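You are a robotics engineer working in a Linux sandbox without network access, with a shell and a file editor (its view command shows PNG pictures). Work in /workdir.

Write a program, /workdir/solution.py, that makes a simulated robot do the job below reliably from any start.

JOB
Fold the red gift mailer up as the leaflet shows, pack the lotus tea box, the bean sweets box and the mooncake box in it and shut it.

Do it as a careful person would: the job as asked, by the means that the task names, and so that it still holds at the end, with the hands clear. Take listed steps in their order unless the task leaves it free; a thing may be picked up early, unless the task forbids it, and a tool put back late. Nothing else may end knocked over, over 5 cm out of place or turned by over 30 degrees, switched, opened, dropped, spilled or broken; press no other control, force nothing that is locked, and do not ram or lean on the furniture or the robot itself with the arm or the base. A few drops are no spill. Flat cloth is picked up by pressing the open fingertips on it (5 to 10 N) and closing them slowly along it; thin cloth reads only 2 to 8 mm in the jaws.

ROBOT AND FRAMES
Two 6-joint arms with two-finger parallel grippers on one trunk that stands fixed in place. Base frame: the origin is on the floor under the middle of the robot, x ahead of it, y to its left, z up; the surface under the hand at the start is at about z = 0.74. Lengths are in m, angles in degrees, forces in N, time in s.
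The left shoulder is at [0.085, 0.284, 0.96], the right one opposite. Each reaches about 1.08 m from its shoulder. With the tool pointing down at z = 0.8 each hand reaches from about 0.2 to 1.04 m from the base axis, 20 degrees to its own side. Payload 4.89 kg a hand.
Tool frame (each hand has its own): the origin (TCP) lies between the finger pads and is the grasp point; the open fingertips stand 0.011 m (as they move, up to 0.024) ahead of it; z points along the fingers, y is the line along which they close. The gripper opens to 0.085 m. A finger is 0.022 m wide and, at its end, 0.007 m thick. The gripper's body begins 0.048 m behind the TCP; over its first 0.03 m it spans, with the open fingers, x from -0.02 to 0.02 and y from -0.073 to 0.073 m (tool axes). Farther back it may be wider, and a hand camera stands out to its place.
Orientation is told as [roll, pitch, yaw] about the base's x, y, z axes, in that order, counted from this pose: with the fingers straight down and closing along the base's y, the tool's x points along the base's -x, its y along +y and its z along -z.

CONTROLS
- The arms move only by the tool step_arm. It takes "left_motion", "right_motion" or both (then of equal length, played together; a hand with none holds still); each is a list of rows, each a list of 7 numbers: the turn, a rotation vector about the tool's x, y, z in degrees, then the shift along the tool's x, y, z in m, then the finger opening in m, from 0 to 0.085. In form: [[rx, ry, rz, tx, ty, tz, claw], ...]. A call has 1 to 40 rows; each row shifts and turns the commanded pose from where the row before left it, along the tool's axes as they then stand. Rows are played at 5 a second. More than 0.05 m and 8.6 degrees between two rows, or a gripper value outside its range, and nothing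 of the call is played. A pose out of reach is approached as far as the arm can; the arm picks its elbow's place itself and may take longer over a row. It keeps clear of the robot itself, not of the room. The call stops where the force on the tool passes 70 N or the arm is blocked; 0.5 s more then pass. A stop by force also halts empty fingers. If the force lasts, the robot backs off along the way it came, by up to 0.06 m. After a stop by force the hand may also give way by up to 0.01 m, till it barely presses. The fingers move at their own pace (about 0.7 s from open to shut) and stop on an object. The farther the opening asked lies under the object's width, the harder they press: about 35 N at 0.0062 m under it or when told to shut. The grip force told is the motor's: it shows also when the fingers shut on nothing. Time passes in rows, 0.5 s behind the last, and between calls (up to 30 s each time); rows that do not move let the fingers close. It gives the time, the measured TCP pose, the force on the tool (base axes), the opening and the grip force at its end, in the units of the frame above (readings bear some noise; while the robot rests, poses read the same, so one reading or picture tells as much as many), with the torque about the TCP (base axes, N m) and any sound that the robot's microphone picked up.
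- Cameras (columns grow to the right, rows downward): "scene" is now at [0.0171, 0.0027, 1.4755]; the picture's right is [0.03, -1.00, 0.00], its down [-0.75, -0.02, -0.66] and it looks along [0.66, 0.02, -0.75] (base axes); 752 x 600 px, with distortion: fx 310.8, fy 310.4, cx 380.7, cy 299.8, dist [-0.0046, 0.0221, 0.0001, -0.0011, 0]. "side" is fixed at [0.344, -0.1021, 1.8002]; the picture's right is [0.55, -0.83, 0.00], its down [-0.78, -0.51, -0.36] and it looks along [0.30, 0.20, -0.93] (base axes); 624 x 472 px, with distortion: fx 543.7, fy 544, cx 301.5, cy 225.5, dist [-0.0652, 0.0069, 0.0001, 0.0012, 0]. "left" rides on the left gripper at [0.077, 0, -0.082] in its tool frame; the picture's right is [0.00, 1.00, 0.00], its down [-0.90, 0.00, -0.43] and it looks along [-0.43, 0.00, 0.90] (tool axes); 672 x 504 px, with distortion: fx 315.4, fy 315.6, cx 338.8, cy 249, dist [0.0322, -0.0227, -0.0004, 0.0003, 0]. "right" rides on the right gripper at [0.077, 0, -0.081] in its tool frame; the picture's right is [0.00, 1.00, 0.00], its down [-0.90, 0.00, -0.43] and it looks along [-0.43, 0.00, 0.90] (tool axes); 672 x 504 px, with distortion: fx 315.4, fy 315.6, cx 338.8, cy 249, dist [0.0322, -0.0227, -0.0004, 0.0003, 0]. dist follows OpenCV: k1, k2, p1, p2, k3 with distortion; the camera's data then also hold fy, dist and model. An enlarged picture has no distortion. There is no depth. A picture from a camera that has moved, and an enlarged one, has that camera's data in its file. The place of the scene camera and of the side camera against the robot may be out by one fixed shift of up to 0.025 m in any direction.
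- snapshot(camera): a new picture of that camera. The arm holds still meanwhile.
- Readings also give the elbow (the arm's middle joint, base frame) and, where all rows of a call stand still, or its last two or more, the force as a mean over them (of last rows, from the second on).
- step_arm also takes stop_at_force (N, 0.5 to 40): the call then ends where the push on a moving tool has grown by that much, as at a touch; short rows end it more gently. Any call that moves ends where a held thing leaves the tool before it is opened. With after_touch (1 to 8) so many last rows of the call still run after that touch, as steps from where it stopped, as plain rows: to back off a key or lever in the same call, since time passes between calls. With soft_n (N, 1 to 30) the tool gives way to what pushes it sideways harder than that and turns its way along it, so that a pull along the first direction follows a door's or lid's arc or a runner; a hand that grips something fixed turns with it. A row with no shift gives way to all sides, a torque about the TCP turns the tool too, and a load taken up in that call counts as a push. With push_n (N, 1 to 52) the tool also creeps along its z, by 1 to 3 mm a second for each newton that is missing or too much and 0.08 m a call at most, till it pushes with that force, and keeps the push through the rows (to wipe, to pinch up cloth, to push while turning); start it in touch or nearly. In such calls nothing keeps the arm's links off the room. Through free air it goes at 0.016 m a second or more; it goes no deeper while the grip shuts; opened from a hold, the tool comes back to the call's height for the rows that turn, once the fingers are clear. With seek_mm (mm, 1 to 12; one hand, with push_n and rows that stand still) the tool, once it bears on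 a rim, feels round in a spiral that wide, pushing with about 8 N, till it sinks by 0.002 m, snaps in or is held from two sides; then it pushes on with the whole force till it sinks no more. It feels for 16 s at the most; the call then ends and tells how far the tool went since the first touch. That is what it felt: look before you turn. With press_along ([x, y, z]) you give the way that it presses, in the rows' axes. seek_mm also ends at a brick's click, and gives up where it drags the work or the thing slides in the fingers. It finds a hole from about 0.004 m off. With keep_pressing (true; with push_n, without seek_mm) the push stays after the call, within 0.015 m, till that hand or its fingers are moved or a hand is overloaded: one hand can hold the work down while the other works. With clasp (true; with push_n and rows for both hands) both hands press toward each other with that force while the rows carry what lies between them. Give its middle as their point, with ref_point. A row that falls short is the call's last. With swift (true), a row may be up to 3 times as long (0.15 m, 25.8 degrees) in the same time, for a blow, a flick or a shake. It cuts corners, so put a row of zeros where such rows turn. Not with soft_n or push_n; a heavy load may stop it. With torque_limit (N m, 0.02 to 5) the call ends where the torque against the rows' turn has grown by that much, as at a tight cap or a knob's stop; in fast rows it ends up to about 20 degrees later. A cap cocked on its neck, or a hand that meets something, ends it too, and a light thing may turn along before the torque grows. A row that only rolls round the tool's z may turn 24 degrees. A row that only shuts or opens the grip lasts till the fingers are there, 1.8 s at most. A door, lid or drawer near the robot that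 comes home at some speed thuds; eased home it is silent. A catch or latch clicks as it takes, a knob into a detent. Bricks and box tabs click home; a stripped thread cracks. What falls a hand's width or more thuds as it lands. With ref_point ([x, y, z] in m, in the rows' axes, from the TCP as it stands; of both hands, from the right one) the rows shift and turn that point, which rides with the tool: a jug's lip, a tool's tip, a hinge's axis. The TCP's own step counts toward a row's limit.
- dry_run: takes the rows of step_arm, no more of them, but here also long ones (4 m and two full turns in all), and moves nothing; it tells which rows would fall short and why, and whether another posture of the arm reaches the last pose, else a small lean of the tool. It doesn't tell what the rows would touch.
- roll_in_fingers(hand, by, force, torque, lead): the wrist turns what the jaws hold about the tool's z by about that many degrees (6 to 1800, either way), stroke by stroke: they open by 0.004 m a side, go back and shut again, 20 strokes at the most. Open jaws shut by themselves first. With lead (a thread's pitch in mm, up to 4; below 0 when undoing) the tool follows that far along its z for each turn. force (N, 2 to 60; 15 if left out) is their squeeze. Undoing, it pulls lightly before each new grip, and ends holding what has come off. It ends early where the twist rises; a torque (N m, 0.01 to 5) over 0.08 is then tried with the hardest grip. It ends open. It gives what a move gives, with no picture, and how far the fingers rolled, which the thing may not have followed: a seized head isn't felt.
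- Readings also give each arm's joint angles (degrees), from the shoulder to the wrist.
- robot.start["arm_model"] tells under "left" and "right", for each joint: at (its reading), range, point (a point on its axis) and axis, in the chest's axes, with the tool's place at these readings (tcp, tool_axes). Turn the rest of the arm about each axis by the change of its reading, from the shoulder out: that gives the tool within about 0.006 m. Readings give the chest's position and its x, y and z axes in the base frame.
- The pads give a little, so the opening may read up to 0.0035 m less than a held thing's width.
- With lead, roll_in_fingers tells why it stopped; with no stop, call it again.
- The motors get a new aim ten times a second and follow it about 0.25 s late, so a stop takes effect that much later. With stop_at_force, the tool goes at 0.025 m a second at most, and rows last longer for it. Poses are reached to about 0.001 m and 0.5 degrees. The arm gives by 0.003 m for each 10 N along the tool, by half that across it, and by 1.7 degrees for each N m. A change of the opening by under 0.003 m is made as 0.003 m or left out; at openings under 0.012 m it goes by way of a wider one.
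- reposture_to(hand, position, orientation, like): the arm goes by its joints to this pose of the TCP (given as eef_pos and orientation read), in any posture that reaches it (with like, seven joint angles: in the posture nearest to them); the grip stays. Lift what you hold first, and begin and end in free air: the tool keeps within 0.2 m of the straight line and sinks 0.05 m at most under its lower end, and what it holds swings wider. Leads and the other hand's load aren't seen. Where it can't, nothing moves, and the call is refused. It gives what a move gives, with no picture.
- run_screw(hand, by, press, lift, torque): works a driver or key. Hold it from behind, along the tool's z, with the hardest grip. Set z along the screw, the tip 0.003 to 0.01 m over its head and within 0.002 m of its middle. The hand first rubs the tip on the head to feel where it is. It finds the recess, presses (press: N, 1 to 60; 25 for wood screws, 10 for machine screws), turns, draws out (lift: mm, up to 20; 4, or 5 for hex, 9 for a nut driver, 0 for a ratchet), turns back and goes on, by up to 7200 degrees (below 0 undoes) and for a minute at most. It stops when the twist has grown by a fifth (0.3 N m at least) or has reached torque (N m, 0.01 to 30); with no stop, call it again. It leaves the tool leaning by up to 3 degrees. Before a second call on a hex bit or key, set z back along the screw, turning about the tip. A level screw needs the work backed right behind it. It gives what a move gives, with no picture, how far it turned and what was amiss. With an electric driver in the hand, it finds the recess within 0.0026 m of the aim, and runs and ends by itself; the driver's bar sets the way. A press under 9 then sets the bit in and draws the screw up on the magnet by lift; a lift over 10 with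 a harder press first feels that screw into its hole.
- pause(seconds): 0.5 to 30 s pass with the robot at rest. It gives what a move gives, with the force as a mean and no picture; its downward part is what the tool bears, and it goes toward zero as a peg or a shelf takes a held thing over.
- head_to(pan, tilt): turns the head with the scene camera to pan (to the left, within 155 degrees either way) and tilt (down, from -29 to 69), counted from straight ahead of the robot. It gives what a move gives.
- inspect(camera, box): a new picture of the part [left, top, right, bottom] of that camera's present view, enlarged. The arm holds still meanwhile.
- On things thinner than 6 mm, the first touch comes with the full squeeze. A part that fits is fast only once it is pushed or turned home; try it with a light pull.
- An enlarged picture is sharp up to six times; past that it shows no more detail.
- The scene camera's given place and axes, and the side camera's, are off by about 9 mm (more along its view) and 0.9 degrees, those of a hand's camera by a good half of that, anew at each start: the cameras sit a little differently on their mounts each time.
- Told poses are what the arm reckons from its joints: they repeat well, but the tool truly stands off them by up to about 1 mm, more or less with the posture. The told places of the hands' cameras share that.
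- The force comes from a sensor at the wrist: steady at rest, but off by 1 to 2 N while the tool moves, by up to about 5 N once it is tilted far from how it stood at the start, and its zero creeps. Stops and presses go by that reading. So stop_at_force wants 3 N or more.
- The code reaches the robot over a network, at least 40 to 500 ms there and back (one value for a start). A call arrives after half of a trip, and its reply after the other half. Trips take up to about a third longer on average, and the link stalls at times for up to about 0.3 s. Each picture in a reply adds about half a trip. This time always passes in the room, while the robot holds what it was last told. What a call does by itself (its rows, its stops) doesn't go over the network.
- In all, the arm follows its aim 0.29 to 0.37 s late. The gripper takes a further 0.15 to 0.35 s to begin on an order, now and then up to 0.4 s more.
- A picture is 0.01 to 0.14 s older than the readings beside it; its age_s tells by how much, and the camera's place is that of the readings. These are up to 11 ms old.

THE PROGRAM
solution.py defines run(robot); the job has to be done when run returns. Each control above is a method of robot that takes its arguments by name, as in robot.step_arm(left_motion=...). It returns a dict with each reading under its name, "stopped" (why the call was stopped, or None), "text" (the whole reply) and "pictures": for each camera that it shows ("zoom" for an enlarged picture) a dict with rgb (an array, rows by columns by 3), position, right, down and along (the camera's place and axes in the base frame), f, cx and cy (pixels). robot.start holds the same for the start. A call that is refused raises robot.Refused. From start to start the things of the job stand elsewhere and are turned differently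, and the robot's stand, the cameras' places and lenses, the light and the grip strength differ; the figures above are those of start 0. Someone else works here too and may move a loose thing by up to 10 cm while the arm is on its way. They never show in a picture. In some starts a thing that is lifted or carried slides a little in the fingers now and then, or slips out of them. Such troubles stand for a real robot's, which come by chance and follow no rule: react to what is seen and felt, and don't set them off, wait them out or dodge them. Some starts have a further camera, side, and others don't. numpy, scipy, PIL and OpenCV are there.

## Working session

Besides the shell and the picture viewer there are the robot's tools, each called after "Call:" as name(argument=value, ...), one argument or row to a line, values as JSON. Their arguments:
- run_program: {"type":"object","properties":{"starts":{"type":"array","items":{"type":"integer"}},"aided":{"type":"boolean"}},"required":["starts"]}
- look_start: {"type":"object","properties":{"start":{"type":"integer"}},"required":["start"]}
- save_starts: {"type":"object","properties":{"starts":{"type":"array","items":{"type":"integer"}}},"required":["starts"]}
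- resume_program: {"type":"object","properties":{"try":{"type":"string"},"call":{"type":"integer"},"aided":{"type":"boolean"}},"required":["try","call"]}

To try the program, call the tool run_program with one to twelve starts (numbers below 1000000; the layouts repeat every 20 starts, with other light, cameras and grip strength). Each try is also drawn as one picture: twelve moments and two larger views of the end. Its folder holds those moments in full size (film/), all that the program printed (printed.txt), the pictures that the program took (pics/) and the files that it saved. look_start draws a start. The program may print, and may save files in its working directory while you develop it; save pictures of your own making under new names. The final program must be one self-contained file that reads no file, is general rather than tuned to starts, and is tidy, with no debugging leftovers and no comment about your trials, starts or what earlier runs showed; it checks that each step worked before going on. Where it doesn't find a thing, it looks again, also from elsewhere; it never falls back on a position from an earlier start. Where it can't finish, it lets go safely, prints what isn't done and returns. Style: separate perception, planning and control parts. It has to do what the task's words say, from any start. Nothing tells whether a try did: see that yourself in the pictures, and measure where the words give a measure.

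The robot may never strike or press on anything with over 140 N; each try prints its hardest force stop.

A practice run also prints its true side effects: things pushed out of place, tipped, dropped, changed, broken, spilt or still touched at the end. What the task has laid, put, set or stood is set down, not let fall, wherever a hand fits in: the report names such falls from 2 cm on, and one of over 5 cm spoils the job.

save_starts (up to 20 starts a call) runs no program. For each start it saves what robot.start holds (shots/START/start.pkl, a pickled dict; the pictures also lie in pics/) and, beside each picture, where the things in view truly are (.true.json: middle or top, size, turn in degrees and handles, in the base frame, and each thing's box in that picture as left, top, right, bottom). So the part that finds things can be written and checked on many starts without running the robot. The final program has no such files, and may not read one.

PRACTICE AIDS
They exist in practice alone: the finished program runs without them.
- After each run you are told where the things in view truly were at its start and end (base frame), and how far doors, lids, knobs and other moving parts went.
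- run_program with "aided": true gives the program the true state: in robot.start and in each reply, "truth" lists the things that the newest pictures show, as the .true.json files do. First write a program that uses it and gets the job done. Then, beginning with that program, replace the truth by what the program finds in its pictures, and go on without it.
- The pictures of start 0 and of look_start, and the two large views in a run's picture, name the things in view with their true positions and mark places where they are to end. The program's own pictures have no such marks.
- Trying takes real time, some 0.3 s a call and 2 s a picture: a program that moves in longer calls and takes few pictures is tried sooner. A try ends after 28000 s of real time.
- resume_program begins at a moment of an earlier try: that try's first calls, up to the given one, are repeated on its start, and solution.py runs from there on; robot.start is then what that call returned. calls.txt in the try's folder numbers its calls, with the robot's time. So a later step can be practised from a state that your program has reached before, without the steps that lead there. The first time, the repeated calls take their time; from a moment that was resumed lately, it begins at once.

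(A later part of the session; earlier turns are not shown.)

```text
truly, parts that move: red gift mailer left back ear turns from 90 (shut) to 0 (open) degrees: 0 at the start, -3 to 144.4 on the way, 89.4 at the end; red gift mailer left lid wing turns from 90 (shut) to 0 (open) degrees: 0 at the start, 0 to 152.8 on the way, 110.1 at the end; red gift mailer left wall top turns from 90 (shut) to 0 (open) degrees: 0 at the start, 0 to 99.2 on the way, 72.5 at the end; red gift mailer left outer wall turns from 90 (shut) to 0 (open) degrees: -0 at the start, -0 to 90.4 on the way, 88 at the end; red gift mailer left inner wall turns from 90 (shut) to 0 (open) degrees: 0 at the start, 0 to 109.2 on the way, 81.2 at the end; red gift mailer back wall turns from 90 (shut) to 0 (open) degrees: -0 at the start, -0 to 91.2 on the way, 91.1 at the end; red gift mailer lid turns from 90 (shut) to 0 (open) degrees: -0 at the start, -4.1 to 79.3 on the way, 76 at the end; red gift mailer right inner wall turns from 90 (shut) to 0 (open) degrees: 0 at the start, 0 to 109.2 on the way, 95.5 at the end

start 26: the program ran to its end; ended at 851 s after 349 calls; force stops 0; side effects: none; picture: runs/025_start26/film.png
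truly, at the start (base frame, m): red gift mailer middle [0.651, 0.149, 0.741], turned -30.0 degrees; lotus tea box middle [0.636, -0.16, 0.75], turned 8.0 degrees; red gift mailer inside top [0.653, 0.152, 0.743], turned -30.0 degrees; bean sweets box middle [0.749, 0.554, 0.749], turned -145.0 degrees; mooncake box middle [0.603, 0.485, 0.751], turned 74.0 degrees; red gift mailer left lid wing middle [0.647, 0.353, 0.741], turned to 0.0 degrees (shut 90.0, open 0.0); red gift mailer front wall middle [0.607, 0.073, 0.741], turned to 0.0 degrees (shut 90.0, open 0.0); red gift mailer right front ear middle [0.708, 0.016, 0.741], turned to -0.0 degrees (shut 90.0, open 0.0); red gift mailer left front ear middle [0.508, 0.131, 0.741], turned to -0.0 degrees (shut 90.0, open 0.0); red gift mailer tuck flap middle [0.779, 0.372, 0.741], turned to -0.0 degrees (shut 90.0, open 0.0); red gift mailer left back ear middle [0.595, 0.281, 0.741], turned to 0.0 degrees (shut 90.0, open 0.0); red gift mailer lid middle [0.738, 0.3, 0.741], turned to -0.0 degrees (shut 90.0, open 0.0); red gift mailer right outer wall middle [0.759, 0.086, 0.741], turned to -0.0 degrees (shut 90.0, open 0.0); red gift mailer left outer wall middle [0.543, 0.211, 0.741], turned to -0.0 degrees (shut 90.0, open 0.0); red gift mailer right wall top middle [0.79, 0.069, 0.741], turned to 0.0 degrees (shut 90.0, open 0.0); red gift mailer left inner wall middle [0.483, 0.245, 0.741], turned to 0.0 degrees (shut 90.0, open 0.0)
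truly, at the end (base frame, m): red gift mailer middle [0.579, -0.002, 0.741], turned -92.0 degrees; lotus tea box middle [0.578, -0.051, 0.753], turned -93.0 degrees; red gift mailer inside top [0.583, -0.002, 0.743], turned -92.0 degrees; bean sweets box middle [0.582, 0.048, 0.752], turned -91.0 degrees; mooncake box middle [0.581, 0.0, 0.754], turned 88.0 degrees; red gift mailer right wall top middle [0.576, -0.092, 0.805], turned to 85.0 degrees (shut 90.0, open 0.0); red gift mailer left wall top middle [0.582, 0.088, 0.805], turned to 84.8 degrees (shut 90.0, open 0.0); red gift mailer left front ear middle [0.55, 0.089, 0.772], turned to 89.5 degrees (shut 90.0, open 0.0); red gift mailer right front ear middle [0.544, -0.091, 0.772], turned to 89.5 degrees (shut 90.0, open 0.0); red gift mailer right outer wall middle [0.576, -0.096, 0.773], turned to 89.6 degrees (shut 90.0, open 0.0); red gift mailer left outer wall middle [0.582, 0.091, 0.773], turned to 89.6 degrees (shut 90.0, open 0.0); red gift mailer right lid wing middle [0.577, -0.084, 0.779], turned to 90.2 degrees (shut 90.0, open 0.0); red gift mailer left lid wing middle [0.582, 0.08, 0.779], turned to 89.9 degrees (shut 90.0, open 0.0); red gift mailer right inner wall middle [0.576, -0.089, 0.774], turned to 94.4 degrees (shut 90.0, open 0.0); red gift mailer left inner wall middle [0.581, 0.084, 0.774], turned to 94.5 degrees (shut 90.0, open 0.0); red gift mailer right back ear middle [0.607, -0.093, 0.771], turned to 89.5 degrees (shut 90.0, open 0.0)
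truly, parts that move: red gift mailer left lid wing turns from 90 (shut) to 0 (open) degrees: 0 at the start, 0 to 153.9 on the way, 89.9 at the end; red gift mailer front wall turns from 90 (shut) to 0 (open) degrees: 0 at the start, -4 to 137.9 on the way, 89.4 at the end; red gift mailer right front ear turns from 90 (shut) to 0 (open) degrees: -0 at the start, -6.1 to 147.1 on the way, 89.5 at the end; red gift mailer left front ear turns from 90 (shut) to 0 (open) degrees: -0 at the start, -6.1 to 148.8 on the way, 89.5 at the end; red gift mailer tuck flap turns from 90 (shut) to 0 (open) degrees: -0 at the start, -0 to 115.1 on the way, 88.2 at the end; red gift mailer left back ear turns from 90 (shut) to 0 (open) degrees: 0 at the start, -3.1 to 144.1 on the way, 89.5 at the end; red gift mailer lid turns from 90 (shut) to 0 (open) degrees: -0 at the start, -5.6 to 91.4 on the way, 91.4 at the end; red gift mailer right outer wall turns from 90 (shut) to 0 (open) degrees: -0 at the start, -0 to 90.4 on the way, 89.6 at the end

start 28: the program ran to its end; ended at 793 s after 356 calls; force stops 0; side effects: none; picture: runs/025_start28/film.png
truly, at the start (base frame, m): red gift mailer middle [0.548, 0.038, 0.741], turned -95.0 degrees; lotus tea box middle [0.397, -0.178, 0.75], turned 135.0 degrees; red gift mailer inside top [0.552, 0.037, 0.743], turned -95.0 degrees; bean sweets box middle [0.649, 0.403, 0.749], turned 139.0 degrees; mooncake box middle [0.668, 0.251, 0.751], turned -30.0 degrees; red gift mailer right inner wall middle [0.53, -0.156, 0.741], turned to 0.0 degrees (shut 90.0, open 0.0); red gift mailer right wall top middle [0.534, -0.121, 0.741], turned to 0.0 degrees (shut 90.0, open 0.0); red gift mailer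 right outer wall middle [0.537, -0.087, 0.741], turned to -0.0 degrees (shut 90.0, open 0.0); red gift mailer right back ear middle [0.624, -0.085, 0.741], turned to 0.0 degrees (shut 90.0, open 0.0); red gift mailer right front ear middle [0.451, -0.069, 0.741], turned to -0.0 degrees (shut 90.0, open 0.0); red gift mailer left inner wall middle [0.566, 0.231, 0.741], turned to 0.0 degrees (shut 90.0, open 0.0); red gift mailer right lid wing middle [0.713, -0.083, 0.741], turned to 0.0 degrees (shut 90.0, open 0.0); red gift mailer left wall top middle [0.563, 0.197, 0.741], turned to 0.0 degrees (shut 90.0, open 0.0); red gift mailer back wall middle [0.636, 0.03, 0.741], turned to -0.0 degrees (shut 90.0, open 0.0); red gift mailer left outer wall middle [0.559, 0.162, 0.741], turned to -0.0 degrees (shut 90.0, open 0.0); red gift mailer front wall middle [0.461, 0.046, 0.741], turned to 0.0 degrees (shut 90.0, open 0.0)
truly, at the end (base frame, m): red gift mailer middle [0.596, 0.0, 0.741], turned -89.0 degrees; lotus tea box middle [0.6, -0.049, 0.753], turned 90.0 degrees; red gift mailer inside top [0.6, 0.0, 0.743], turned -89.0 degrees; bean sweets box middle [0.599, 0.052, 0.752], turned 92.0 degrees; mooncake box middle [0.597, 0.004, 0.754], turned 1.0 degrees; red gift mailer left wall top middle [0.594, 0.09, 0.805], turned to 81.3 degrees (shut 90.0, open 0.0); red gift mailer right wall top middle [0.597, -0.09, 0.805], turned to 81.8 degrees (shut 90.0, open 0.0); red gift mailer left front ear middle [0.562, 0.09, 0.772], turned to 89.5 degrees (shut 90.0, open 0.0); red gift mailer right front ear middle [0.565, -0.09, 0.772], turned to 89.5 degrees (shut 90.0, open 0.0); red gift mailer left outer wall middle [0.594, 0.094, 0.773], turned to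 89.6 degrees (shut 90.0, open 0.0); red gift mailer left lid wing middle [0.596, 0.083, 0.779], turned to 89.4 degrees (shut 90.0, open 0.0); red gift mailer right outer wall middle [0.597, -0.093, 0.773], turned to 89.6 degrees (shut 90.0, open 0.0); red gift mailer left inner wall middle [0.594, 0.087, 0.775], turned to 98.0 degrees (shut 90.0, open 0.0); red gift mailer right lid wing middle [0.598, -0.082, 0.779], turned to 89.5 degrees (shut 90.0, open 0.0); red gift mailer right inner wall middle [0.597, -0.086, 0.774], turned to 97.5 degrees (shut 90.0, open 0.0); red gift mailer left back ear middle [0.625, 0.091, 0.771], turned to 89.5 degrees (shut 90.0, open 0.0)
truly, parts that move: red gift mailer right inner wall turns from 90 (shut) to 0 (open) degrees: 0 at the start, 0 to 109.4 on the way, 97.5 at the end; red gift mailer right wall top turns from 90 (shut) to 0 (open) degrees: 0 at the start, 0 to 99.3 on the way, 81.8 at the end; red gift mailer right outer wall turns from 90 (shut) to 0 (open) degrees: -0 at the start, -0 to 90.4 on the way, 89.6 at the end; red gift mailer right back ear turns from 90 (shut) to 0 (open) degrees: 0 at the start, -1.2 to 144.3 on the way, 89.5 at the end; red gift mailer right front ear turns from 90 (shut) to 0 (open) degrees: -0 at the start, -7.1 to 147.2 on the way, 89.5 at the end; red gift mailer left inner wall turns from 90 (shut) to 0 (open) degrees: 0 at the start, 0 to 109.6 on the way, 98 at the end; red gift mailer right lid wing turns from 90 (shut) to 0 (open) degrees: 0 at the start, -0.3 to 153.5 on the way, 89.5 at the end; red gift mailer left wall top turns from 90 (shut) to 0 (open) degrees: 0 at the start, 0 to 99.2 on the way, 81.3 at the end

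start 29: the program ran to its end; ended at 783 s after 380 calls; force stops 0; side effects: gift cake was dropped, not set down; mooncake box was let fall 7 cm into its place; picture: runs/025_start29/film.png
truly, at the start (base frame, m): red gift mailer middle [0.578, -0.108, 0.741], turned -71.0 degrees; lotus tea box middle [0.623, -0.437, 0.75], turned -76.0 degrees; red gift mailer inside top [0.582, -0.107, 0.743], turned -71.0 degrees; bean sweets box middle [0.78, 0.144, 0.749], turned -135.0 degrees; mooncake box middle [0.586, 0.177, 0.751], turned 30.0 degrees; red gift mailer right inner wall middle [0.64, -0.292, 0.741], turned to 0.0 degrees (shut 90.0, open 0.0); red gift mailer right wall top middle [0.629, -0.26, 0.741], turned to 0.0 degrees (shut 90.0, open 0.0); red gift mailer right outer wall middle [0.618, -0.227, 0.741], turned to -0.0 degrees (shut 90.0, open 0.0); red gift mailer right front ear middle [0.533, -0.245, 0.741], turned to -0.0 degrees (shut 90.0, open 0.0); red gift mailer left lid wing middle [0.71, 0.048, 0.741], turned to 0.0 degrees (shut 90.0, open 0.0); red gift mailer right back ear middle [0.697, -0.189, 0.741], turned to 0.0 degrees (shut 90.0, open 0.0); red gift mailer left back ear middle [0.623, 0.028, 0.741], turned to 0.0 degrees (shut 90.0, open 0.0); red gift mailer left inner wall middle [0.516, 0.076, 0.741], turned to 0.0 degrees (shut 90.0, open 0.0); red gift mailer left wall top middle [0.527, 0.043, 0.741], turned to 0.0 degrees (shut 90.0, open 0.0); red gift mailer front wall middle [0.495, -0.136, 0.741], turned to 0.0 degrees (shut 90.0, open 0.0); red gift mailer tuck flap middle [0.821, -0.026, 0.741], turned to -0.0 degrees (shut 90.0, open 0.0)
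truly, at the end (base frame, m): red gift mailer middle [0.574, 0.0, 0.741], turned -90.0 degrees; lotus tea box middle [0.576, -0.049, 0.753], turned -91.0 degrees; red gift mailer inside top [0.578, 0.0, 0.743], turned -90.0 degrees; bean sweets box middle [0.577, 0.053, 0.752], turned -89.0 degrees; mooncake box middle [0.576, 0.004, 0.754], turned 90.0 degrees; red gift mailer left wall top middle [0.573, 0.09, 0.805], turned to 84.0 degrees (shut 90.0, open 0.0); red gift mailer right wall top middle [0.574, -0.091, 0.805], turned to 82.9 degrees (shut 90.0, open 0.0); red gift mailer left front ear middle [0.542, 0.089, 0.772], turned to 89.5 degrees (shut 90.0, open 0.0); red gift mailer right front ear middle [0.543, -0.091, 0.772], turned to 89.5 degrees (shut 90.0, open 0.0); red gift mailer left outer wall middle [0.573, 0.093, 0.773], turned to 89.6 degrees (shut 90.0, open 0.0); red gift mailer right outer wall middle [0.574, -0.094, 0.773], turned to 89.6 degrees (shut 90.0, open 0.0); red gift mailer left lid wing middle [0.575, 0.081, 0.779], turned to 90.9 degrees (shut 90.0, open 0.0); red gift mailer right lid wing middle [0.575, -0.082, 0.779], turned to 90.4 degrees (shut 90.0, open 0.0); red gift mailer left inner wall middle [0.573, 0.086, 0.774], turned to 95.3 degrees (shut 90.0, open 0.0); red gift mailer right inner wall middle [0.574, -0.087, 0.774], turned to 96.4 degrees (shut 90.0, open 0.0); red gift mailer left back ear middle [0.604, 0.09, 0.771], turned to 89.5 degrees (shut 90.0, open 0.0)
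truly, parts that move: red gift mailer right inner wall turns from 90 (shut) to 0 (open) degrees: 0 at the start, 0 to 109.4 on the way, 96.4 at the end; red gift mailer right wall top turns from 90 (shut) to 0 (open) degrees: 0 at the start, 0 to 99 on the way, 82.9 at the end; red gift mailer right outer wall turns from 90 (shut) to 0 (open) degrees: -0 at the start, -0 to 90.4 on the way, 89.6 at the end; red gift mailer right front ear turns from 90 (shut) to 0 (open) degrees: -0 at the start, -3.4 to 148.3 on the way, 89.5 at the end; red gift mailer left lid wing turns from 90 (shut) to 0 (open) degrees: 0 at the start, 0 to 156.3 on the way, 90.9 at the end; red gift mailer right back ear turns from 90 (shut) to 0 (open) degrees: 0 at the start, -1.2 to 142.2 on the way, 89.5 at the end; red gift mailer left back ear turns from 90 (shut) to 0 (open) degrees: 0 at the start, -3.2 to 142.7 on the way, 89.5 at the end; red gift mailer left inner wall turns from 90 (shut) to 0 (open) degrees: 0 at the start, 0 to 109 on the way, 95.3 at the end

start 30: the program ran to its end; ended at 736 s after 374 calls; force stops 0; side effects: none; picture: runs/025_start30/film.png
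truly, at the start (base frame, m): red gift mailer middle [0.65, -0.084, 0.741], turned 23.0 degrees; lotus tea box middle [0.451, -0.419, 0.75], turned 146.0 degrees; red gift mailer inside top [0.649, -0.08, 0.743], turned 23.0 degrees; bean sweets box middle [0.556, 0.32, 0.749], turned 0.0 degrees; mooncake box middle [0.771, 0.249, 0.751], turned -81.0 degrees; red gift mailer left wall top middle [0.503, -0.147, 0.741], turned to 0.0 degrees (shut 90.0, open 0.0); red gift mailer left outer wall middle [0.535, -0.133, 0.741], turned to -0.0 degrees (shut 90.0, open 0.0); red gift mailer left front ear middle [0.579, -0.209, 0.741], turned to -0.0 degrees (shut 90.0, open 0.0); red gift mailer left inner wall middle [0.472, -0.16, 0.741], turned to 0.0 degrees (shut 90.0, open 0.0); red gift mailer left back ear middle [0.51, -0.05, 0.741], turned to 0.0 degrees (shut 90.0, open 0.0); red gift mailer front wall middle [0.685, -0.164, 0.741], turned to 0.0 degrees (shut 90.0, open 0.0); red gift mailer back wall middle [0.615, -0.003, 0.741], turned to -0.0 degrees (shut 90.0, open 0.0); red gift mailer right lid wing middle [0.678, 0.118, 0.741], turned to 0.0 degrees (shut 90.0, open 0.0); red gift mailer tuck flap middle [0.549, 0.152, 0.741], turned to -0.0 degrees (shut 90.0, open 0.0); red gift mailer left lid wing middle [0.484, 0.035, 0.741], turned to 0.0 degrees (shut 90.0, open 0.0); red gift mailer lid middle [0.581, 0.076, 0.741], turned to -0.0 degrees (shut 90.0, open 0.0)
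truly, at the end (base frame, m): red gift mailer middle [0.585, 0.001, 0.741], turned -88.0 degrees; lotus tea box middle [0.589, -0.048, 0.753], turned 91.0 degrees; red gift mailer inside top [0.589, 0.001, 0.743], turned -88.0 degrees; bean sweets box middle [0.585, 0.053, 0.752], turned 93.0 degrees; mooncake box middle [0.587, 0.003, 0.754], turned -88.0 degrees; red gift mailer left wall top middle [0.582, 0.091, 0.805], turned to 80.9 degrees (shut 90.0, open 0.0); red gift mailer right wall top middle [0.587, -0.089, 0.805], turned to 84.3 degrees (shut 90.0, open 0.0); red gift mailer right front ear middle [0.556, -0.09, 0.772], turned to 89.5 degrees (shut 90.0, open 0.0); red gift mailer left front ear middle [0.55, 0.09, 0.772], turned to 89.5 degrees (shut 90.0, open 0.0); red gift mailer left outer wall middle [0.582, 0.094, 0.773], turned to 89.6 degrees (shut 90.0, open 0.0); red gift mailer right outer wall middle [0.587, -0.093, 0.773], turned to 89.6 degrees (shut 90.0, open 0.0); red gift mailer left lid wing middle [0.583, 0.083, 0.779], turned to 89.4 degrees (shut 90.0, open 0.0); red gift mailer right lid wing middle [0.588, -0.081, 0.779], turned to 89.1 degrees (shut 90.0, open 0.0); red gift mailer left inner wall middle [0.582, 0.087, 0.775], turned to 98.3 degrees (shut 90.0, open 0.0); red gift mailer right inner wall middle [0.587, -0.085, 0.774], turned to 95.0 degrees (shut 90.0, open 0.0); red gift mailer left back ear middle [0.613, 0.092, 0.771], turned to 89.5 degrees (shut 90.0, open 0.0)
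truly, parts that move: red gift mailer left wall top turns from 90 (shut) to 0 (open) degrees: 0 at the start, 0 to 99 on the way, 80.9 at the end; red gift mailer left outer wall turns from 90 (shut) to 0 (open) degrees: -0 at the start, -0 to 90.4 on the way, 89.6 at the end; red gift mailer left front ear turns from 90 (shut) to 0 (open) degrees: -0 at the start, -4.8 to 149.2 on the way, 89.5 at the end; red gift mailer left inner wall turns from 90 (shut) to 0 (open) degrees: 0 at the start, 0 to 109.4 on the way, 98.3 at the end; red gift mailer left back ear turns from 90 (shut) to 0 (open) degrees: 0 at the start, -3.1 to 142.6 on the way, 89.5 at the end; red gift mailer front wall turns from 90 (shut) to 0 (open) degrees: 0 at the start, -4.4 to 137.2 on the way, 89.4 at the end; red gift mailer back wall turns from 90 (shut) to 0 (open) degrees: -0 at the start, -0 to 91.2 on the way, 91 at the end; red gift mailer right lid wing turns from 90 (shut) to 0 (open) degrees: 0 at the start, -0.5 to 152.8 on the way, 89.1 at the end

start 72: the program ran to its end; ended at 755 s after 360 calls; force stops 0; side effects: none; picture: runs/025_start72/film.png
truly, at the start (base frame, m): red gift mailer middle [0.658, -0.091, 0.741], turned -73.0 degrees; lotus tea box middle [0.686, -0.439, 0.75], turned -148.0 degrees; red gift mailer inside top [0.662, -0.09, 0.743], turned -73.0 degrees; bean sweets box middle [0.82, 0.185, 0.749], turned -111.0 degrees; mooncake box middle [0.626, 0.294, 0.751], turned -142.0 degrees; red gift mailer right inner wall middle [0.715, -0.277, 0.741], turned to 0.0 degrees (shut 90.0, open 0.0); red gift mailer right wall top middle [0.705, -0.244, 0.741], turned to 0.0 degrees (shut 90.0, open 0.0); red gift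 mailer right outer wall middle [0.695, -0.211, 0.741], turned to -0.0 degrees (shut 90.0, open 0.0); red gift mailer right front ear middle [0.609, -0.227, 0.741], turned to -0.0 degrees (shut 90.0, open 0.0); red gift mailer right back ear middle [0.775, -0.175, 0.741], turned to 0.0 degrees (shut 90.0, open 0.0); red gift mailer left inner wall middle [0.6, 0.094, 0.741], turned to 0.0 degrees (shut 90.0, open 0.0); red gift mailer left wall top middle [0.61, 0.062, 0.741], turned to 0.0 degrees (shut 90.0, open 0.0); red gift mailer left outer wall middle [0.621, 0.028, 0.741], turned to -0.0 degrees (shut 90.0, open 0.0); red gift mailer front wall middle [0.574, -0.117, 0.741], turned to 0.0 degrees (shut 90.0, open 0.0); red gift mailer right lid wing middle [0.856, -0.14, 0.741], turned to 0.0 degrees (shut 90.0, open 0.0); red gift mailer left front ear middle [0.541, -0.007, 0.741], turned to -0.0 degrees (shut 90.0, open 0.0)
truly, at the end (base frame, m): red gift mailer middle [0.582, -0.002, 0.741], turned -92.0 degrees; lotus tea box middle [0.582, -0.052, 0.753], turned -93.0 degrees; red gift mailer inside top [0.586, -0.002, 0.743], turned -92.0 degrees; bean sweets box middle [0.589, 0.047, 0.752], turned -91.0 degrees; mooncake box middle [0.586, -0.001, 0.754], turned -92.0 degrees; red gift mailer right wall top middle [0.579, -0.092, 0.805], turned to 83.3 degrees (shut 90.0, open 0.0); red gift mailer left wall top middle [0.586, 0.088, 0.805], turned to 82.0 degrees (shut 90.0, open 0.0); red gift mailer left front ear middle [0.554, 0.089, 0.772], turned to 89.5 degrees (shut 90.0, open 0.0); red gift mailer right front ear middle [0.547, -0.091, 0.772], turned to 89.5 degrees (shut 90.0, open 0.0); red gift mailer right outer wall middle [0.579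, -0.095, 0.773], turned to 89.6 degrees (shut 90.0, open 0.0); red gift mailer right lid wing middle [0.58, -0.084, 0.779], turned to 89.1 degrees (shut 90.0, open 0.0); red gift mailer left outer wall middle [0.586, 0.092, 0.773], turned to 89.6 degrees (shut 90.0, open 0.0); red gift mailer right inner wall middle [0.579, -0.088, 0.774], turned to 96.0 degrees (shut 90.0, open 0.0); red gift mailer left lid wing middle [0.587, 0.08, 0.779], turned to 89.7 degrees (shut 90.0, open 0.0); red gift mailer left inner wall middle [0.586, 0.084, 0.774], turned to 97.3 degrees (shut 90.0, open 0.0); red gift mailer right back ear middle [0.61, -0.093, 0.771], turned to 89.5 degrees (shut 90.0, open 0.0)
truly, parts that move: red gift mailer right inner wall turns from 90 (shut) to 0 (open) degrees: 0 at the start, 0 to 109.7 on the way, 96 at the end; red gift mailer right wall top turns from 90 (shut) to 0 (open) degrees: 0 at the start, 0 to 99.1 on the way, 83.3 at the end; red gift mailer right outer wall turns from 90 (shut) to 0 (open) degrees: -0 at the start, -0 to 90.4 on the way, 89.6 at the end; red gift mailer right front ear turns from 90 (shut) to 0 (open) degrees: -0 at the start, -4.1 to 151.4 on the way, 89.5 at the end; red gift mailer right back ear turns from 90 (shut) to 0 (open) degrees: 0 at the start, -1.2 to 140.7 on the way, 89.5 at the end; red gift mailer left inner wall turns from 90 (shut) to 0 (open) degrees: 0 at the start, 0 to 108.3 on the way, 97.3 at the end; red gift mailer left wall top turns from 90 (shut) to 0 (open) degrees: 0 at the start, 0 to 98.9 on the way, 82 at the end; red gift mailer left outer wall turns from 90 (shut) to 0 (open) degrees: -0 at the start, -0 to 90.4 on the way, 89.6 at the end

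start 33: the program ran to its end; ended at 675 s after 350 calls; force stops 0; side effects: none; picture: runs/025_start33/film.png
truly, at the start (base frame, m): red gift mailer middle [0.569, -0.084, 0.741], turned -55.0 degrees; lotus tea box middle [0.563, -0.375, 0.75], turned 67.0 degrees; red gift mailer inside top [0.573, -0.082, 0.743], turned -55.0 degrees; bean sweets box middle [0.635, 0.251, 0.749], turned -69.0 degrees; mooncake box middle [0.49, 0.248, 0.751], turned 4.0 degrees; red gift mailer left lid wing middle [0.652, 0.102, 0.741], turned to 0.0 degrees (shut 90.0, open 0.0); red gift mailer right front ear middle [0.565, -0.228, 0.741], turned to -0.0 degrees (shut 90.0, open 0.0); red gift mailer right outer wall middle [0.641, -0.187, 0.741], turned to -0.0 degrees (shut 90.0, open 0.0); red gift mailer right wall top middle [0.661, -0.215, 0.741], turned to 0.0 degrees (shut 90.0, open 0.0); red gift mailer left back ear middle [0.574, 0.059, 0.741], turned to 0.0 degrees (shut 90.0, open 0.0); red gift mailer right inner wall middle [0.681, -0.243, 0.741], turned to 0.0 degrees (shut 90.0, open 0.0); red gift mailer tuck flap middle [0.78, 0.063, 0.741], turned to -0.0 degrees (shut 90.0, open 0.0); red gift mailer right back ear middle [0.706, -0.129, 0.741], turned to 0.0 degrees (shut 90.0, open 0.0); red gift mailer front wall middle [0.498, -0.135, 0.741], turned to 0.0 degrees (shut 90.0, open 0.0); red gift mailer lid middle [0.712, 0.016, 0.741], turned to -0.0 degrees (shut 90.0, open 0.0); red gift mailer left inner wall middle [0.458, 0.074, 0.741], turned to 0.0 degrees (shut 90.0, open 0.0)
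truly, at the end (base frame, m): red gift mailer middle [0.584, -0.004, 0.741], turned -95.0 degrees; lotus tea box middle [0.582, -0.053, 0.753], turned 84.0 degrees; red gift mailer inside top [0.588, -0.004, 0.743], turned -95.0 degrees; bean sweets box middle [0.592, 0.046, 0.752], turned -94.0 degrees; mooncake box middle [0.587, -0.001, 0.754], turned -6.0 degrees; red gift mailer right wall top middle [0.577, -0.094, 0.805], turned to 84.0 degrees (shut 90.0, open 0.0); red gift mailer left wall top middle [0.591, 0.086, 0.805], turned to 83.7 degrees (shut 90.0, open 0.0); red gift mailer left front ear middle [0.56, 0.088, 0.772], turned to 89.5 degrees (shut 90.0, open 0.0); red gift mailer right front ear middle [0.545, -0.091, 0.772], turned to 89.5 degrees (shut 90.0, open 0.0); red gift mailer right outer wall middle [0.577, -0.097, 0.773], turned to 89.6 degrees (shut 90.0, open 0.0); red gift mailer right lid wing middle [0.579, -0.086, 0.779], turned to 89.8 degrees (shut 90.0, open 0.0); red gift mailer right inner wall middle [0.577, -0.09, 0.774], turned to 95.3 degrees (shut 90.0, open 0.0); red gift mailer left outer wall middle [0.592, 0.089, 0.773], turned to 89.6 degrees (shut 90.0, open 0.0); red gift mailer left lid wing middle [0.592, 0.078, 0.779], turned to 89.1 degrees (shut 90.0, open 0.0); red gift mailer left inner wall middle [0.591, 0.082, 0.774], turned to 95.6 degrees (shut 90.0, open 0.0); red gift mailer right back ear middle [0.608, -0.096, 0.771], turned to 89.5 degrees (shut 90.0, open 0.0)
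truly, parts that move: red gift mailer left lid wing turns from 90 (shut) to 0 (open) degrees: 0 at the start, 0 to 153 on the way, 89.1 at the end; red gift mailer right front ear turns from 90 (shut) to 0 (open) degrees: -0 at the start, -6.2 to 149.2 on the way, 89.5 at the end; red gift mailer right outer wall turns from 90 (shut) to 0 (open) degrees: -0 at the start, -0 to 90.4 on the way, 89.6 at the end; red gift mailer right wall top turns from 90 (shut) to 0 (open) degrees: 0 at the start, 0 to 98.7 on the way, 84 at the end; red gift mailer left back ear turns from 90 (shut) to 0 (open) degrees: 0 at the start, -3 to 143.6 on the way, 89.5 at the end; red gift mailer right inner wall turns from 90 (shut) to 0 (open) degrees: 0 at the start, 0 to 99.4 on the way, 95.3 at the end; red gift mailer tuck flap turns from 90 (shut) to 0 (open) degrees: -0 at the start, -0 to 114.4 on the way, 88.2 at the end; red gift mailer right back ear turns from 90 (shut) to 0 (open) degrees: 0 at the start, -1.2 to 142 on the way, 89.5 at the end

start 34: the program ran to its end; ended at 688 s after 342 calls; force stops 0; side effects: none; picture: runs/025_start34/film.png
truly, at the start (base frame, m): red gift mailer middle [0.574, -0.089, 0.741], turned -63.0 degrees; lotus tea box middle [0.577, -0.427, 0.75], turned -126.0 degrees; red gift mailer inside top [0.577, -0.087, 0.743], turned -63.0 degrees; bean sweets box middle [0.584, 0.165, 0.749], turned -10.0 degrees; mooncake box middle [0.582, 0.36, 0.751], turned -95.0 degrees; red gift mailer right inner wall middle [0.663, -0.261, 0.741], turned to 0.0 degrees (shut 90.0, open 0.0); red gift mailer right wall top middle [0.648, -0.231, 0.741], turned to 0.0 degrees (shut 90.0, open 0.0); red gift mailer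 right outer wall middle [0.631, -0.2, 0.741], turned to -0.0 degrees (shut 90.0, open 0.0); red gift mailer right front ear middle [0.55, -0.231, 0.741], turned to -0.0 degrees (shut 90.0, open 0.0); red gift mailer right back ear middle [0.704, -0.151, 0.742], turned to 0.0 degrees (shut 90.0, open 0.0); red gift mailer left inner wall middle [0.485, 0.083, 0.741], turned to 0.0 degrees (shut 90.0, open 0.0); red gift mailer left wall top middle [0.5, 0.053, 0.741], turned to 0.0 degrees (shut 90.0, open 0.0); red gift mailer right lid wing middle [0.778, -0.102, 0.741], turned to 0.0 degrees (shut 90.0, open 0.0); red gift mailer left back ear middle [0.598, 0.053, 0.741], turned to 0.0 degrees (shut 90.0, open 0.0); red gift mailer left outer wall middle [0.516, 0.022, 0.741], turned to -0.0 degrees (shut 90.0, open 0.0); red gift mailer front wall middle [0.496, -0.129, 0.741], turned to 0.0 degrees (shut 90.0, open 0.0)
truly, at the end (base frame, m): red gift mailer middle [0.597, 0.001, 0.741], turned -90.0 degrees; lotus tea box middle [0.602, -0.05, 0.753], turned -91.0 degrees; red gift mailer inside top [0.601, 0.001, 0.743], turned -90.0 degrees; bean sweets box middle [0.6, 0.053, 0.752], turned 91.0 degrees; red gift mailer right wall top middle [0.598, -0.09, 0.805], turned to 83.4 degrees (shut 90.0, open 0.0); red gift mailer left wall top middle [0.597, 0.091, 0.805], turned to 80.7 degrees (shut 90.0, open 0.0); red gift mailer right front ear middle [0.566, -0.09, 0.772], turned to 89.5 degrees (shut 90.0, open 0.0); red gift mailer left front ear middle [0.565, 0.091, 0.772], turned to 89.5 degrees (shut 90.0, open 0.0); red gift mailer right outer wall middle [0.598, -0.093, 0.773], turned to 89.6 degrees (shut 90.0, open 0.0); red gift mailer left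 outer wall middle [0.597, 0.094, 0.773], turned to 89.6 degrees (shut 90.0, open 0.0); red gift mailer right lid wing middle [0.599, -0.082, 0.779], turned to 89.1 degrees (shut 90.0, open 0.0); red gift mailer left lid wing middle [0.598, 0.083, 0.779], turned to 89.3 degrees (shut 90.0, open 0.0); red gift mailer right inner wall middle [0.598, -0.086, 0.774], turned to 95.9 degrees (shut 90.0, open 0.0); red gift mailer left inner wall middle [0.597, 0.087, 0.775], turned to 98.6 degrees (shut 90.0, open 0.0); red gift mailer right back ear middle [0.628, -0.089, 0.771], turned to 89.5 degrees (shut 90.0, open 0.0); red gift mailer left back ear middle [0.628, 0.091, 0.771], turned to 89.5 degrees (shut 90.0, open 0.0)
truly, parts that move: red gift mailer right inner wall turns from 90 (shut) to 0 (open) degrees: 0 at the start, 0 to 99.6 on the way, 95.9 at the end; red gift mailer right wall top turns from 90 (shut) to 0 (open) degrees: 0 at the start, 0 to 99 on the way, 83.4 at the end; red gift mailer right outer wall turns from 90 (shut) to 0 (open) degrees: -0 at the start, -0 to 90.4 on the way, 89.6 at the end; red gift mailer right front ear turns from 90 (shut) to 0 (open) degrees: -0 at the start, -7.4 to 149 on the way, 89.5 at the end; red gift mailer right back ear turns from 90 (shut) to 0 (open) degrees: 0 at the start, -1.2 to 142.1 on the way, 89.5 at the end; red gift mailer left inner wall turns from 90 (shut) to 0 (open) degrees: 0 at the start, 0 to 109.5 on the way, 98.6 at the end; red gift mailer left wall top turns from 90 (shut) to 0 (open) degrees: 0 at the start, 0 to 99 on the way, 80.7 at the end; red gift mailer right lid wing turns from 90 (shut) to 0 (open) degrees: 0 at the start, -0.1 to 153.2 on the way, 89.1 at the end

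start 36: the program ran to its end; ended at 624 s after 310 calls; force stops 0; side effects: none; picture: runs/025_start36/film.png
truly, at the start (base frame, m): red gift mailer middle [0.59, 0.0, 0.741], turned -51.0 degrees; lotus tea box middle [0.588, -0.321, 0.75], turned 54.0 degrees; red gift mailer inside top [0.593, 0.002, 0.743], turned -51.0 degrees; bean sweets box middle [0.598, 0.266, 0.749], turned -168.0 degrees; mooncake box middle [0.47, 0.312, 0.751], turned -141.0 degrees; red gift mailer right front ear middle [0.595, -0.144, 0.741], turned to -0.0 degrees (shut 90.0, open 0.0); red gift mailer right outer wall middle [0.668, -0.097, 0.741], turned to -0.0 degrees (shut 90.0, open 0.0); red gift mailer right wall top middle [0.69, -0.125, 0.741], turned to 0.0 degrees (shut 90.0, open 0.0); red gift mailer right inner wall middle [0.712, -0.151, 0.741], turned to 0.0 degrees (shut 90.0, open 0.0); red gift mailer left back ear middle [0.585, 0.144, 0.741], turned to 0.0 degrees (shut 90.0, open 0.0); red gift mailer front wall middle [0.522, -0.055, 0.741], turned to 0.0 degrees (shut 90.0, open 0.0); red gift mailer left lid wing middle [0.66, 0.192, 0.741], turned to 0.0 degrees (shut 90.0, open 0.0); red gift mailer left inner wall middle [0.468, 0.151, 0.741], turned to 0.0 degrees (shut 90.0, open 0.0); red gift mailer left wall top middle [0.489, 0.124, 0.741], turned to 0.0 degrees (shut 90.0, open 0.0); red gift mailer left outer wall middle [0.511, 0.097, 0.741], turned to -0.0 degrees (shut 90.0, open 0.0); red gift mailer right back ear middle [0.729, -0.035, 0.741], turned to 0.0 degrees (shut 90.0, open 0.0)
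truly, at the end (base frame, m): red gift mailer middle [0.591, -0.001, 0.741], turned -90.0 degrees; lotus tea box middle [0.593, -0.049, 0.753], turned 89.0 degrees; red gift mailer inside top [0.595, -0.001, 0.743], turned -90.0 degrees; bean sweets box middle [0.593, 0.05, 0.752], turned -88.0 degrees; mooncake box middle [0.593, 0.001, 0.754], turned -89.0 degrees; red gift mailer lid middle [0.65, 0.0, 0.859], turned to -1.2 degrees (shut 90.0, open 0.0); red gift mailer front wall middle [0.535, -0.001, 0.773], turned to 90.2 degrees (shut 90.0, open 0.0); red gift mailer right wall top middle [0.591, -0.091, 0.805], turned to 84.6 degrees (shut 90.0, open 0.0); red gift mailer left wall top middle [0.59, 0.09, 0.805], turned to 81.8 degrees (shut 90.0, open 0.0); red gift mailer back wall middle [0.648, 0.0, 0.773], turned to 89.2 degrees (shut 90.0, open 0.0); red gift mailer tuck flap middle [0.653, 0.0, 0.942], turned to 1.3 degrees (shut 90.0, open 0.0); red gift mailer right inner wall middle [0.591, -0.087, 0.774], turned to 94.7 degrees (shut 90.0, open 0.0); red gift mailer left inner wall middle [0.59, 0.086, 0.774], turned to 97.5 degrees (shut 90.0, open 0.0); red gift mailer right outer wall middle [0.591, -0.094, 0.773], turned to 89.6 degrees (shut 90.0, open 0.0); red gift mailer right front ear middle [0.56, -0.091, 0.772], turned to 89.5 degrees (shut 90.0, open 0.0); red gift mailer left outer wall middle [0.59, 0.093, 0.773], turned to 89.6 degrees (shut 90.0, open 0.0)
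truly, parts that move: red gift mailer right front ear turns from 90 (shut) to 0 (open) degrees: -0 at the start, -6.3 to 147.8 on the way, 89.5 at the end; red gift mailer right outer wall turns from 90 (shut) to 0 (open) degrees: -0 at the start, -0 to 90.4 on the way, 89.6 at the end; red gift mailer right wall top turns from 90 (shut) to 0 (open) degrees: 0 at the start, 0 to 98.9 on the way, 84.6 at the end; red gift mailer right inner wall turns from 90 (shut) to 0 (open) degrees: 0 at the start, 0 to 110 on the way, 94.7 at the end; red gift mailer left back ear turns from 90 (shut) to 0 (open) degrees: 0 at the start, -3 to 141.9 on the way, 89.5 at the end; red gift mailer front wall turns from 90 (shut) to 0 (open) degrees: 0 at the start, -3.8 to 137.9 on the way, 90.2 at the end; red gift mailer left lid wing turns from 90 (shut) to 0 (open) degrees: 0 at the start, 0 to 0 on the way, 0 at the end; red gift mailer left inner wall turns from 90 (shut) to 0 (open) degrees: 0 at the start, 0 to 109.4 on the way, 97.5 at the end

start 37: the program ran to its end; ended at 666 s after 339 calls; force stops 0; side effects: none; picture: runs/025_start37/film.png
truly, at the start (base frame, m): red gift mailer middle [0.665, 0.188, 0.741], turned -124.0 degrees; lotus tea box middle [0.826, -0.344, 0.75], turned -17.0 degrees; red gift mailer inside top [0.668, 0.186, 0.743], turned -124.0 degrees; bean sweets box middle [0.883, 0.422, 0.749], turned 4.0 degrees; mooncake box middle [0.906, 0.323, 0.751], turned 142.0 degrees; red gift mailer left front ear middle [0.657, 0.332, 0.741], turned to -0.0 degrees (shut 90.0, open 0.0); red gift mailer left outer wall middle [0.735, 0.292, 0.741], turned to -0.0 degrees (shut 90.0, open 0.0); red gift mailer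 left wall top middle [0.754, 0.321, 0.741], turned to 0.0 degrees (shut 90.0, open 0.0); red gift mailer front wall middle [0.592, 0.237, 0.741], turned to 0.0 degrees (shut 90.0, open 0.0); red gift mailer left inner wall middle [0.773, 0.349, 0.741], turned to 0.0 degrees (shut 90.0, open 0.0); red gift mailer left back ear middle [0.801, 0.235, 0.741], turned to 0.0 degrees (shut 90.0, open 0.0); red gift mailer right front ear middle [0.529, 0.141, 0.741], turned to -0.0 degrees (shut 90.0, open 0.0); red gift mailer right inner wall middle [0.556, 0.027, 0.741], turned to 0.0 degrees (shut 90.0, open 0.0); red gift mailer back wall middle [0.738, 0.139, 0.741], turned to -0.0 degrees (shut 90.0, open 0.0); red gift mailer right wall top middle [0.575, 0.056, 0.741], turned to 0.0 degrees (shut 90.0, open 0.0); red gift mailer right outer wall middle [0.595, 0.085, 0.741], turned to -0.0 degrees (shut 90.0, open 0.0)
truly, at the end (base frame, m): red gift mailer middle [0.601, 0.001, 0.741], turned -89.0 degrees; lotus tea box middle [0.605, -0.049, 0.753], turned -90.0 degrees; bean sweets box middle [0.602, 0.05, 0.752], turned 92.0 degrees; mooncake box middle [0.603, 0.001, 0.754], turned -178.0 degrees; red gift mailer left wall top middle [0.6, 0.091, 0.805], turned to 83.4 degrees (shut 90.0, open 0.0); red gift mailer right wall top middle [0.602, -0.09, 0.805], turned to 82.0 degrees (shut 90.0, open 0.0); red gift mailer left front ear middle [0.568, 0.09, 0.772], turned to 89.5 degrees (shut 90.0, open 0.0); red gift mailer right front ear middle [0.57, -0.09, 0.772], turned to 89.5 degrees (shut 90.0, open 0.0); red gift mailer left outer wall middle [0.6, 0.094, 0.773], turned to 89.6 degrees (shut 90.0, open 0.0); red gift mailer left lid wing middle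 [0.601, 0.082, 0.779], turned to 90.8 degrees (shut 90.0, open 0.0); red gift mailer right outer wall middle [0.602, -0.093, 0.773], turned to 89.6 degrees (shut 90.0, open 0.0); red gift mailer left inner wall middle [0.6, 0.087, 0.774], turned to 95.9 degrees (shut 90.0, open 0.0); red gift mailer right lid wing middle [0.603, -0.082, 0.779], turned to 89.1 degrees (shut 90.0, open 0.0); red gift mailer right inner wall middle [0.602, -0.086, 0.774], turned to 97.3 degrees (shut 90.0, open 0.0); red gift mailer left back ear middle [0.631, 0.091, 0.771], turned to 89.5 degrees (shut 90.0, open 0.0); red gift mailer right back ear middle [0.633, -0.089, 0.771], turned to 89.5 degrees (shut 90.0, open 0.0)
truly, parts that move: red gift mailer left front ear turns from 90 (shut) to 0 (open) degrees: -0 at the start, -5.5 to 150.5 on the way, 89.5 at the end; red gift mailer left outer wall turns from 90 (shut) to 0 (open) degrees: -0 at the start, -0.1 to 90.4 on the way, 89.6 at the end; red gift mailer left wall top turns from 90 (shut) to 0 (open) degrees: 0 at the start, 0 to 99.4 on the way, 83.4 at the end; red gift mailer front wall turns from 90 (shut) to 0 (open) degrees: 0 at the start, -4 to 137.6 on the way, 89.4 at the end; red gift mailer left inner wall turns from 90 (shut) to 0 (open) degrees: 0 at the start, 0 to 108.3 on the way, 95.9 at the end; red gift mailer left back ear turns from 90 (shut) to 0 (open) degrees: 0 at the start, -3.1 to 144.3 on the way, 89.5 at the end; red gift mailer right front ear turns from 90 (shut) to 0 (open) degrees: -0 at the start, -5.5 to 150.4 on the way, 89.5 at the end; red gift mailer right inner wall turns from 90 (shut) to 0 (open) degrees: 0 at the start, 0 to 110 on the way, 97.3 at the end
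```

```bash
cd /workdir; for s in 20 21 44 26 28 29 30 72 33 34 36 37; do echo "== $s $(tail -1 runs/025_start$s/log.txt)"; grep -v ": True\|calib\|^left to\|^end" runs/025_start$s/log.txt | cut -c1-125 | sed 's/stopped in row.*//' | head -7; done
```

```text
== 20 end -1.1 1.4
#179 t347 right wall ove: False F33 @581,0,-90 fw80 row48 rwt44 riw62 bw87 
#222 t420 right wall ove: False F33 @582,-1,-91 row51 rwt37 riw71 bw81 
#265 t494 right wall ove: False F32 @584,-1,-91 bw79 
#308 t567 right wall ove: False F32 @585,-2,-91  
== 21 end 91.4 88.2
== 44 end 76.0 100.9
  look True 0.73 [ 0.  -0.7] 0.5 lid77 tf91 llw86(111)
#382 t752 lid: False F19 @569,-2,-90 llw111 liw82 bw91 lid76 tf101 l:62,3,13,1 b:-33,5,12,0 m:13,2,14,0 
  look True 0.78 [ 0.2 -0.7] -0.5 lid79 tf107 llw84(110)
#402 t810 lid: False F24 @547,-2,-89 lwt72 bw89 lid78 tf99 l:62,5,13,0 b:-33,9,12,-1 m:13,1,14,0 
#406 t827 lid: X F20 @546,-3,-89  l:61,5,13,0 b:-34,9,12,-1 m:12,2,14,0
Could not shut the lid: the lid is caught
  look True 0.72 [-0.2 -0.9] -0.5 llw83(110)
== 26 end 91.4 88.2
== 28 end 91.4 88.2
== 29 end 91.4 88.2
The mooncake box slipped out of the fingers.
The bean sweets box slipped out of the fingers.
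#292 t550 mooncake box: X F2 @585,1,-90  l:48,-0,13,-1 b:-52,2,12,0 m:-5,1,14,0 
Could not pack the mooncake box: the mooncake box does not go in
  packed bean none
#305 t572 mooncake box: False F2 @585,1,-90  l:48,-0,13,-1 b:-52,2,12,0 m:-5,1,14,0
  box moon none
== 30 end 91.5 88.1
  box moon [773. 253. 740.] 10 (52, 52, 22) err [2.3 4.1]
== 72 end 91.5 88.1
The bean sweets box slipped out of the fingers.
== 33 end 91.4 88.2
  box moon [491. 253. 740.] 4 (52, 52, 22) err [1.4 4.9]
== 34 end 91.4 88.2
  box bean [708. 362. 740.] -90 (40, 75, 18) err [ 6.2 23.6]
== 36 end -1.2 1.3
  box lotu [ 589. -326.  740.] 51 (45, 80, 20) err [ 0.8 -4.6]
  packed bean none
#300 t589 mooncake box: False F3 @591,-1,-90  l:48,2,13,-1 b:-51,2,12,2 m:-2,2,14,1
  packed bean none
#303 t593 mooncake box: False F3 @591,-1,-90  l:48,2,13,-1 b:-51,2,12,2 m:-2,2,14,1
  packed bean none
#306 t598 mooncake box: False F3 @591,-1,-90  l:48,2,13,-1 b:-51,2,12,2 m:-2,2,14,1
== 37 end 91.4 88.1
```

```bash
cd /workdir; awk '/^-- roll the right/{c++} c==1' runs/025_start20/full.txt | sed -n '14,48p' | cut -c1-130 | sed 's/L -[0-9]*,[0-9]*,[0-9.]* //; s/ w3 |//; s/@[0-9,-]* //'; echo; awk '/^-- roll the left/{c++} c==1' runs/025_start44/full.txt | sed -n '13,44p' | cut -c1-140 | sed 's/| R 9[0-9],[^@]*//; s/@[0-9,-]* //' | grep -v "^#[0-9]* t[0-9]* *$" | tail -16; grep -n "liw\|lwt" runs/025_start44/full.txt | tail -12 | cut -c1-150
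```

```text
#144 t295 F0,0,1 R 209,3,10.0 F1,-0,-1 tilt6 
#145 t297 F-0,1,2 R 192,-1,53.4 F1,-1,-3 tilt1 row25 rwt10 riw8 low1
#146 t299 F-0,1,3 R 164,-0,86.2 F1,-0,-1 w24 tilt1 row53 rwt8
#147 t301 F-0,0,2 R 125,0,107.9 F1,-0,-0 w60 tilt1 row82 rbe89
#148 t302 F-2,1,2 R 103,0,86.9 F2,-1,1 w60 rfe90 row90 rwt18 riw13
#149 t304 F-1,1,0 R 90,3,77.7 F2,-1,2 w60 rwt46
#150 t306 F-1,1,1 R 80,3,64.6 F1,-1,3 w61 rwt67 riw19
#151 t307 F-1,1,1 R 80,4,53.1 F-0,-1,4 w61 rwt69 riw38
#152 t308 F-1,0,1 R 85,3,42.3 F-0,0,2 w60 riw58
#153 t310 F-0,-1,2 R 73,3,32.0 F1,0,2 w53 rwt73 riw60
#154 t312 F-1,-0,2 R 82,1,30.3 F-0,0,2 w44 rwt76 riw72
#155 t314 F-2,0,2 R 87,1,31.4 F1,0,1 w35 row88 riw79
#156 t316 F-1,0,1 R 88,1,32.9 F1,-1,0 w26 riw86
#157 t317 F0,1,2 R 88,1,34.4 F-0,-0,0 w17 row90 riw94
#158 t319 F-1,0,2 R 90,1,34.3 F0,-0,0 w10 rwt69 riw109
#159 t320 F-1,-0,2 R 88,1,34.5 F-0,-0,0 w16 rwt67 riw101
#160 t322 F0,-0,3 R 88,1,21.1 F-0,-0,2 w15 rwt72
#161 t323 F-0,0,2 R 90,1,20.3 F1,0,0 w9 rwt70 riw110
#162 t325 F-0,0,1 R 88,0,18.1 F-0,-0,0 w14 
#163 t327 F0,1,1 R 93,-0,95.8 F0,-0,0 w64 rfe88 row51 rwt44 riw62 rbe84
#164 t329 F1,0,1 R 90,1,70.5 F-0,-0,1 row49 rwt46 riw68
#165 t331 F1,1,0 R 89,0,65.2 F-1,-3,11 rwt48 riw72
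#166 t332 F0,-0,2 R 88,0,65.1 F-1,-4,14 
#167 t333 F1,0,1 R 90,0,95.3 F-0,0,0 rwt44 riw62
#168 t334 F2,1,1 R 90,0,70.6 F-0,-0,1 rwt46 riw68
#169 t335 F1,1,1 R 89,0,64.9 F-0,-4,18 rwt48 riw72
#170 t336 F2,1,0 R 89,0,64.7 F-0,-6,23 
#171 t337 F1,1,1 R 90,-0,95.5 F0,-0,-0 rwt44 riw62
#172 t339 F1,1,2 R 89,0,70.7 F-0,0,1 rwt47 riw69
#173 t340 F1,2,1 R 89,0,65.1 F0,-6,25 riw74
#174 t341 F1,2,1 R 88,0,64.9 F1,-8,32 rwt45 riw76 rbe86
#175 t342 F1,0,2 R 89,-0,94.9 F-1,-0,0 riw62 rbe84
#176 t345 L -91,-32,125.1 F0,-0,0 w30 | R 119,-30,136.4 F-0,0,0 rfe85 fw80 lfe86 lbe81 rbe80
#177 t347  
  look True 0.67 [-0.5 -0.5] -0.6 row48(48) fw73 bw75

#224 t432 L -88,0,34.3 F-2,-1,0 w15 
#225 t434 L -88,0,20.9 F-1,-0,3 w16 lwt75 liw97
#226 t435 L -90,0,21.2 F-0,-1,2 w11 lwt70 liw108
#227 t436 L -88,-0,17.8 F-0,-1,-1 w14 
#228 t439 L -94,-1,95.4 F-0,-1,-0 w64 
#229 t441 L -90,-0,70.1 F1,-1,0 
#230 t442 L -90,-1,66.8 F-1,-4,14 
#231 t443 L -90,0,95.1 F0,-1,-1 
#232 t444 L -90,-0,70.4 F1,-1,-0 
#233 t446 L -89,-1,66.8 F-2,-7,22 
#234 t447 L -90,0,95.1 F0,-1,0 
#235 t448 L -90,-0,70.1 F-0,-2,-0 
#236 t449 L -89,-1,66.6 F-1,-8,29 
#237 t450 L -90,-0,95.0 F1,-1,-1 
#238 t453 L -118,-32,136.1 F-0,-1,-0 
  look True 0.72 [-0.5 -1.5] 0.1 low89(90) fw90 bw87
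333:#332 t608 L -59,52,102.6 F0,-3,-2 w18 | R -29,-56,40.0 F2,1,7 w3 @586,-5,-90 llw153 liw88
339:#338 t623 left wing: True F10 @586,-4,-90 llw89 low88 liw88 
344:#342 t638 L 29,-57,39.6 F1,-4,5 w3 | R 114,37,102.3 F-1,3,0 @586,-4,-90 tilt1 liw86 lid9 rlw28
347:#345 t645 L 29,-57,39.5 F-1,-2,5 w3 | R 60,52,103.2 F0,-1,0 w17 @586,-3,-90 liw84 rlw152
353:#351 t660 right wing: True F7 @586,-3,-90 liw84 bw90 rlw89 
359:#356 t679 L 28,-56,39.9 F-0,-0,5 w3 | R 24,29,177.8 F0,-2,-1 w3 @587,-3,-90 liw80 bw88 lid2 tf84
365:#362 t695 tuck flap: True F8 @587,-3,-89 liw80 bw88 tf46 
376:#372 t724 L -0,70,44.5 F1,-2,-3 | R 0,-39,75.3 F-0,1,8 w66 @584,-3,-90 llw110 liw84 lid76 tf100
380:#376 t737 L 0,99,49.8 F2,-2,-3 | R 1,-25,74.9 F0,0,-1 w65 @569,-2,-90 liw82 stopped in row 7 (right hand): the held thing left the tool; the comma
386:#382 t752 lid: False F19 @569,-2,-90 llw111 liw82 bw91 lid76 tf101 l:62,3,13,1 b:-33,5,12,0 m:13,2,14,0 stopped in row 7 (right hand): the held th
397:#392 t782 L 2,87,44.7 F1,-1,-2 | R 0,-24,75.8 F1,-3,10 w70 @548,-2,-89 lwt72
407:#402 t810 lid: False F24 @547,-2,-89 lwt72 bw89 lid78 tf99 l:62,5,13,0 b:-33,9,12,-1 m:13,1,14,0 stopped in row 9 (right hand): the held thing lef
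```

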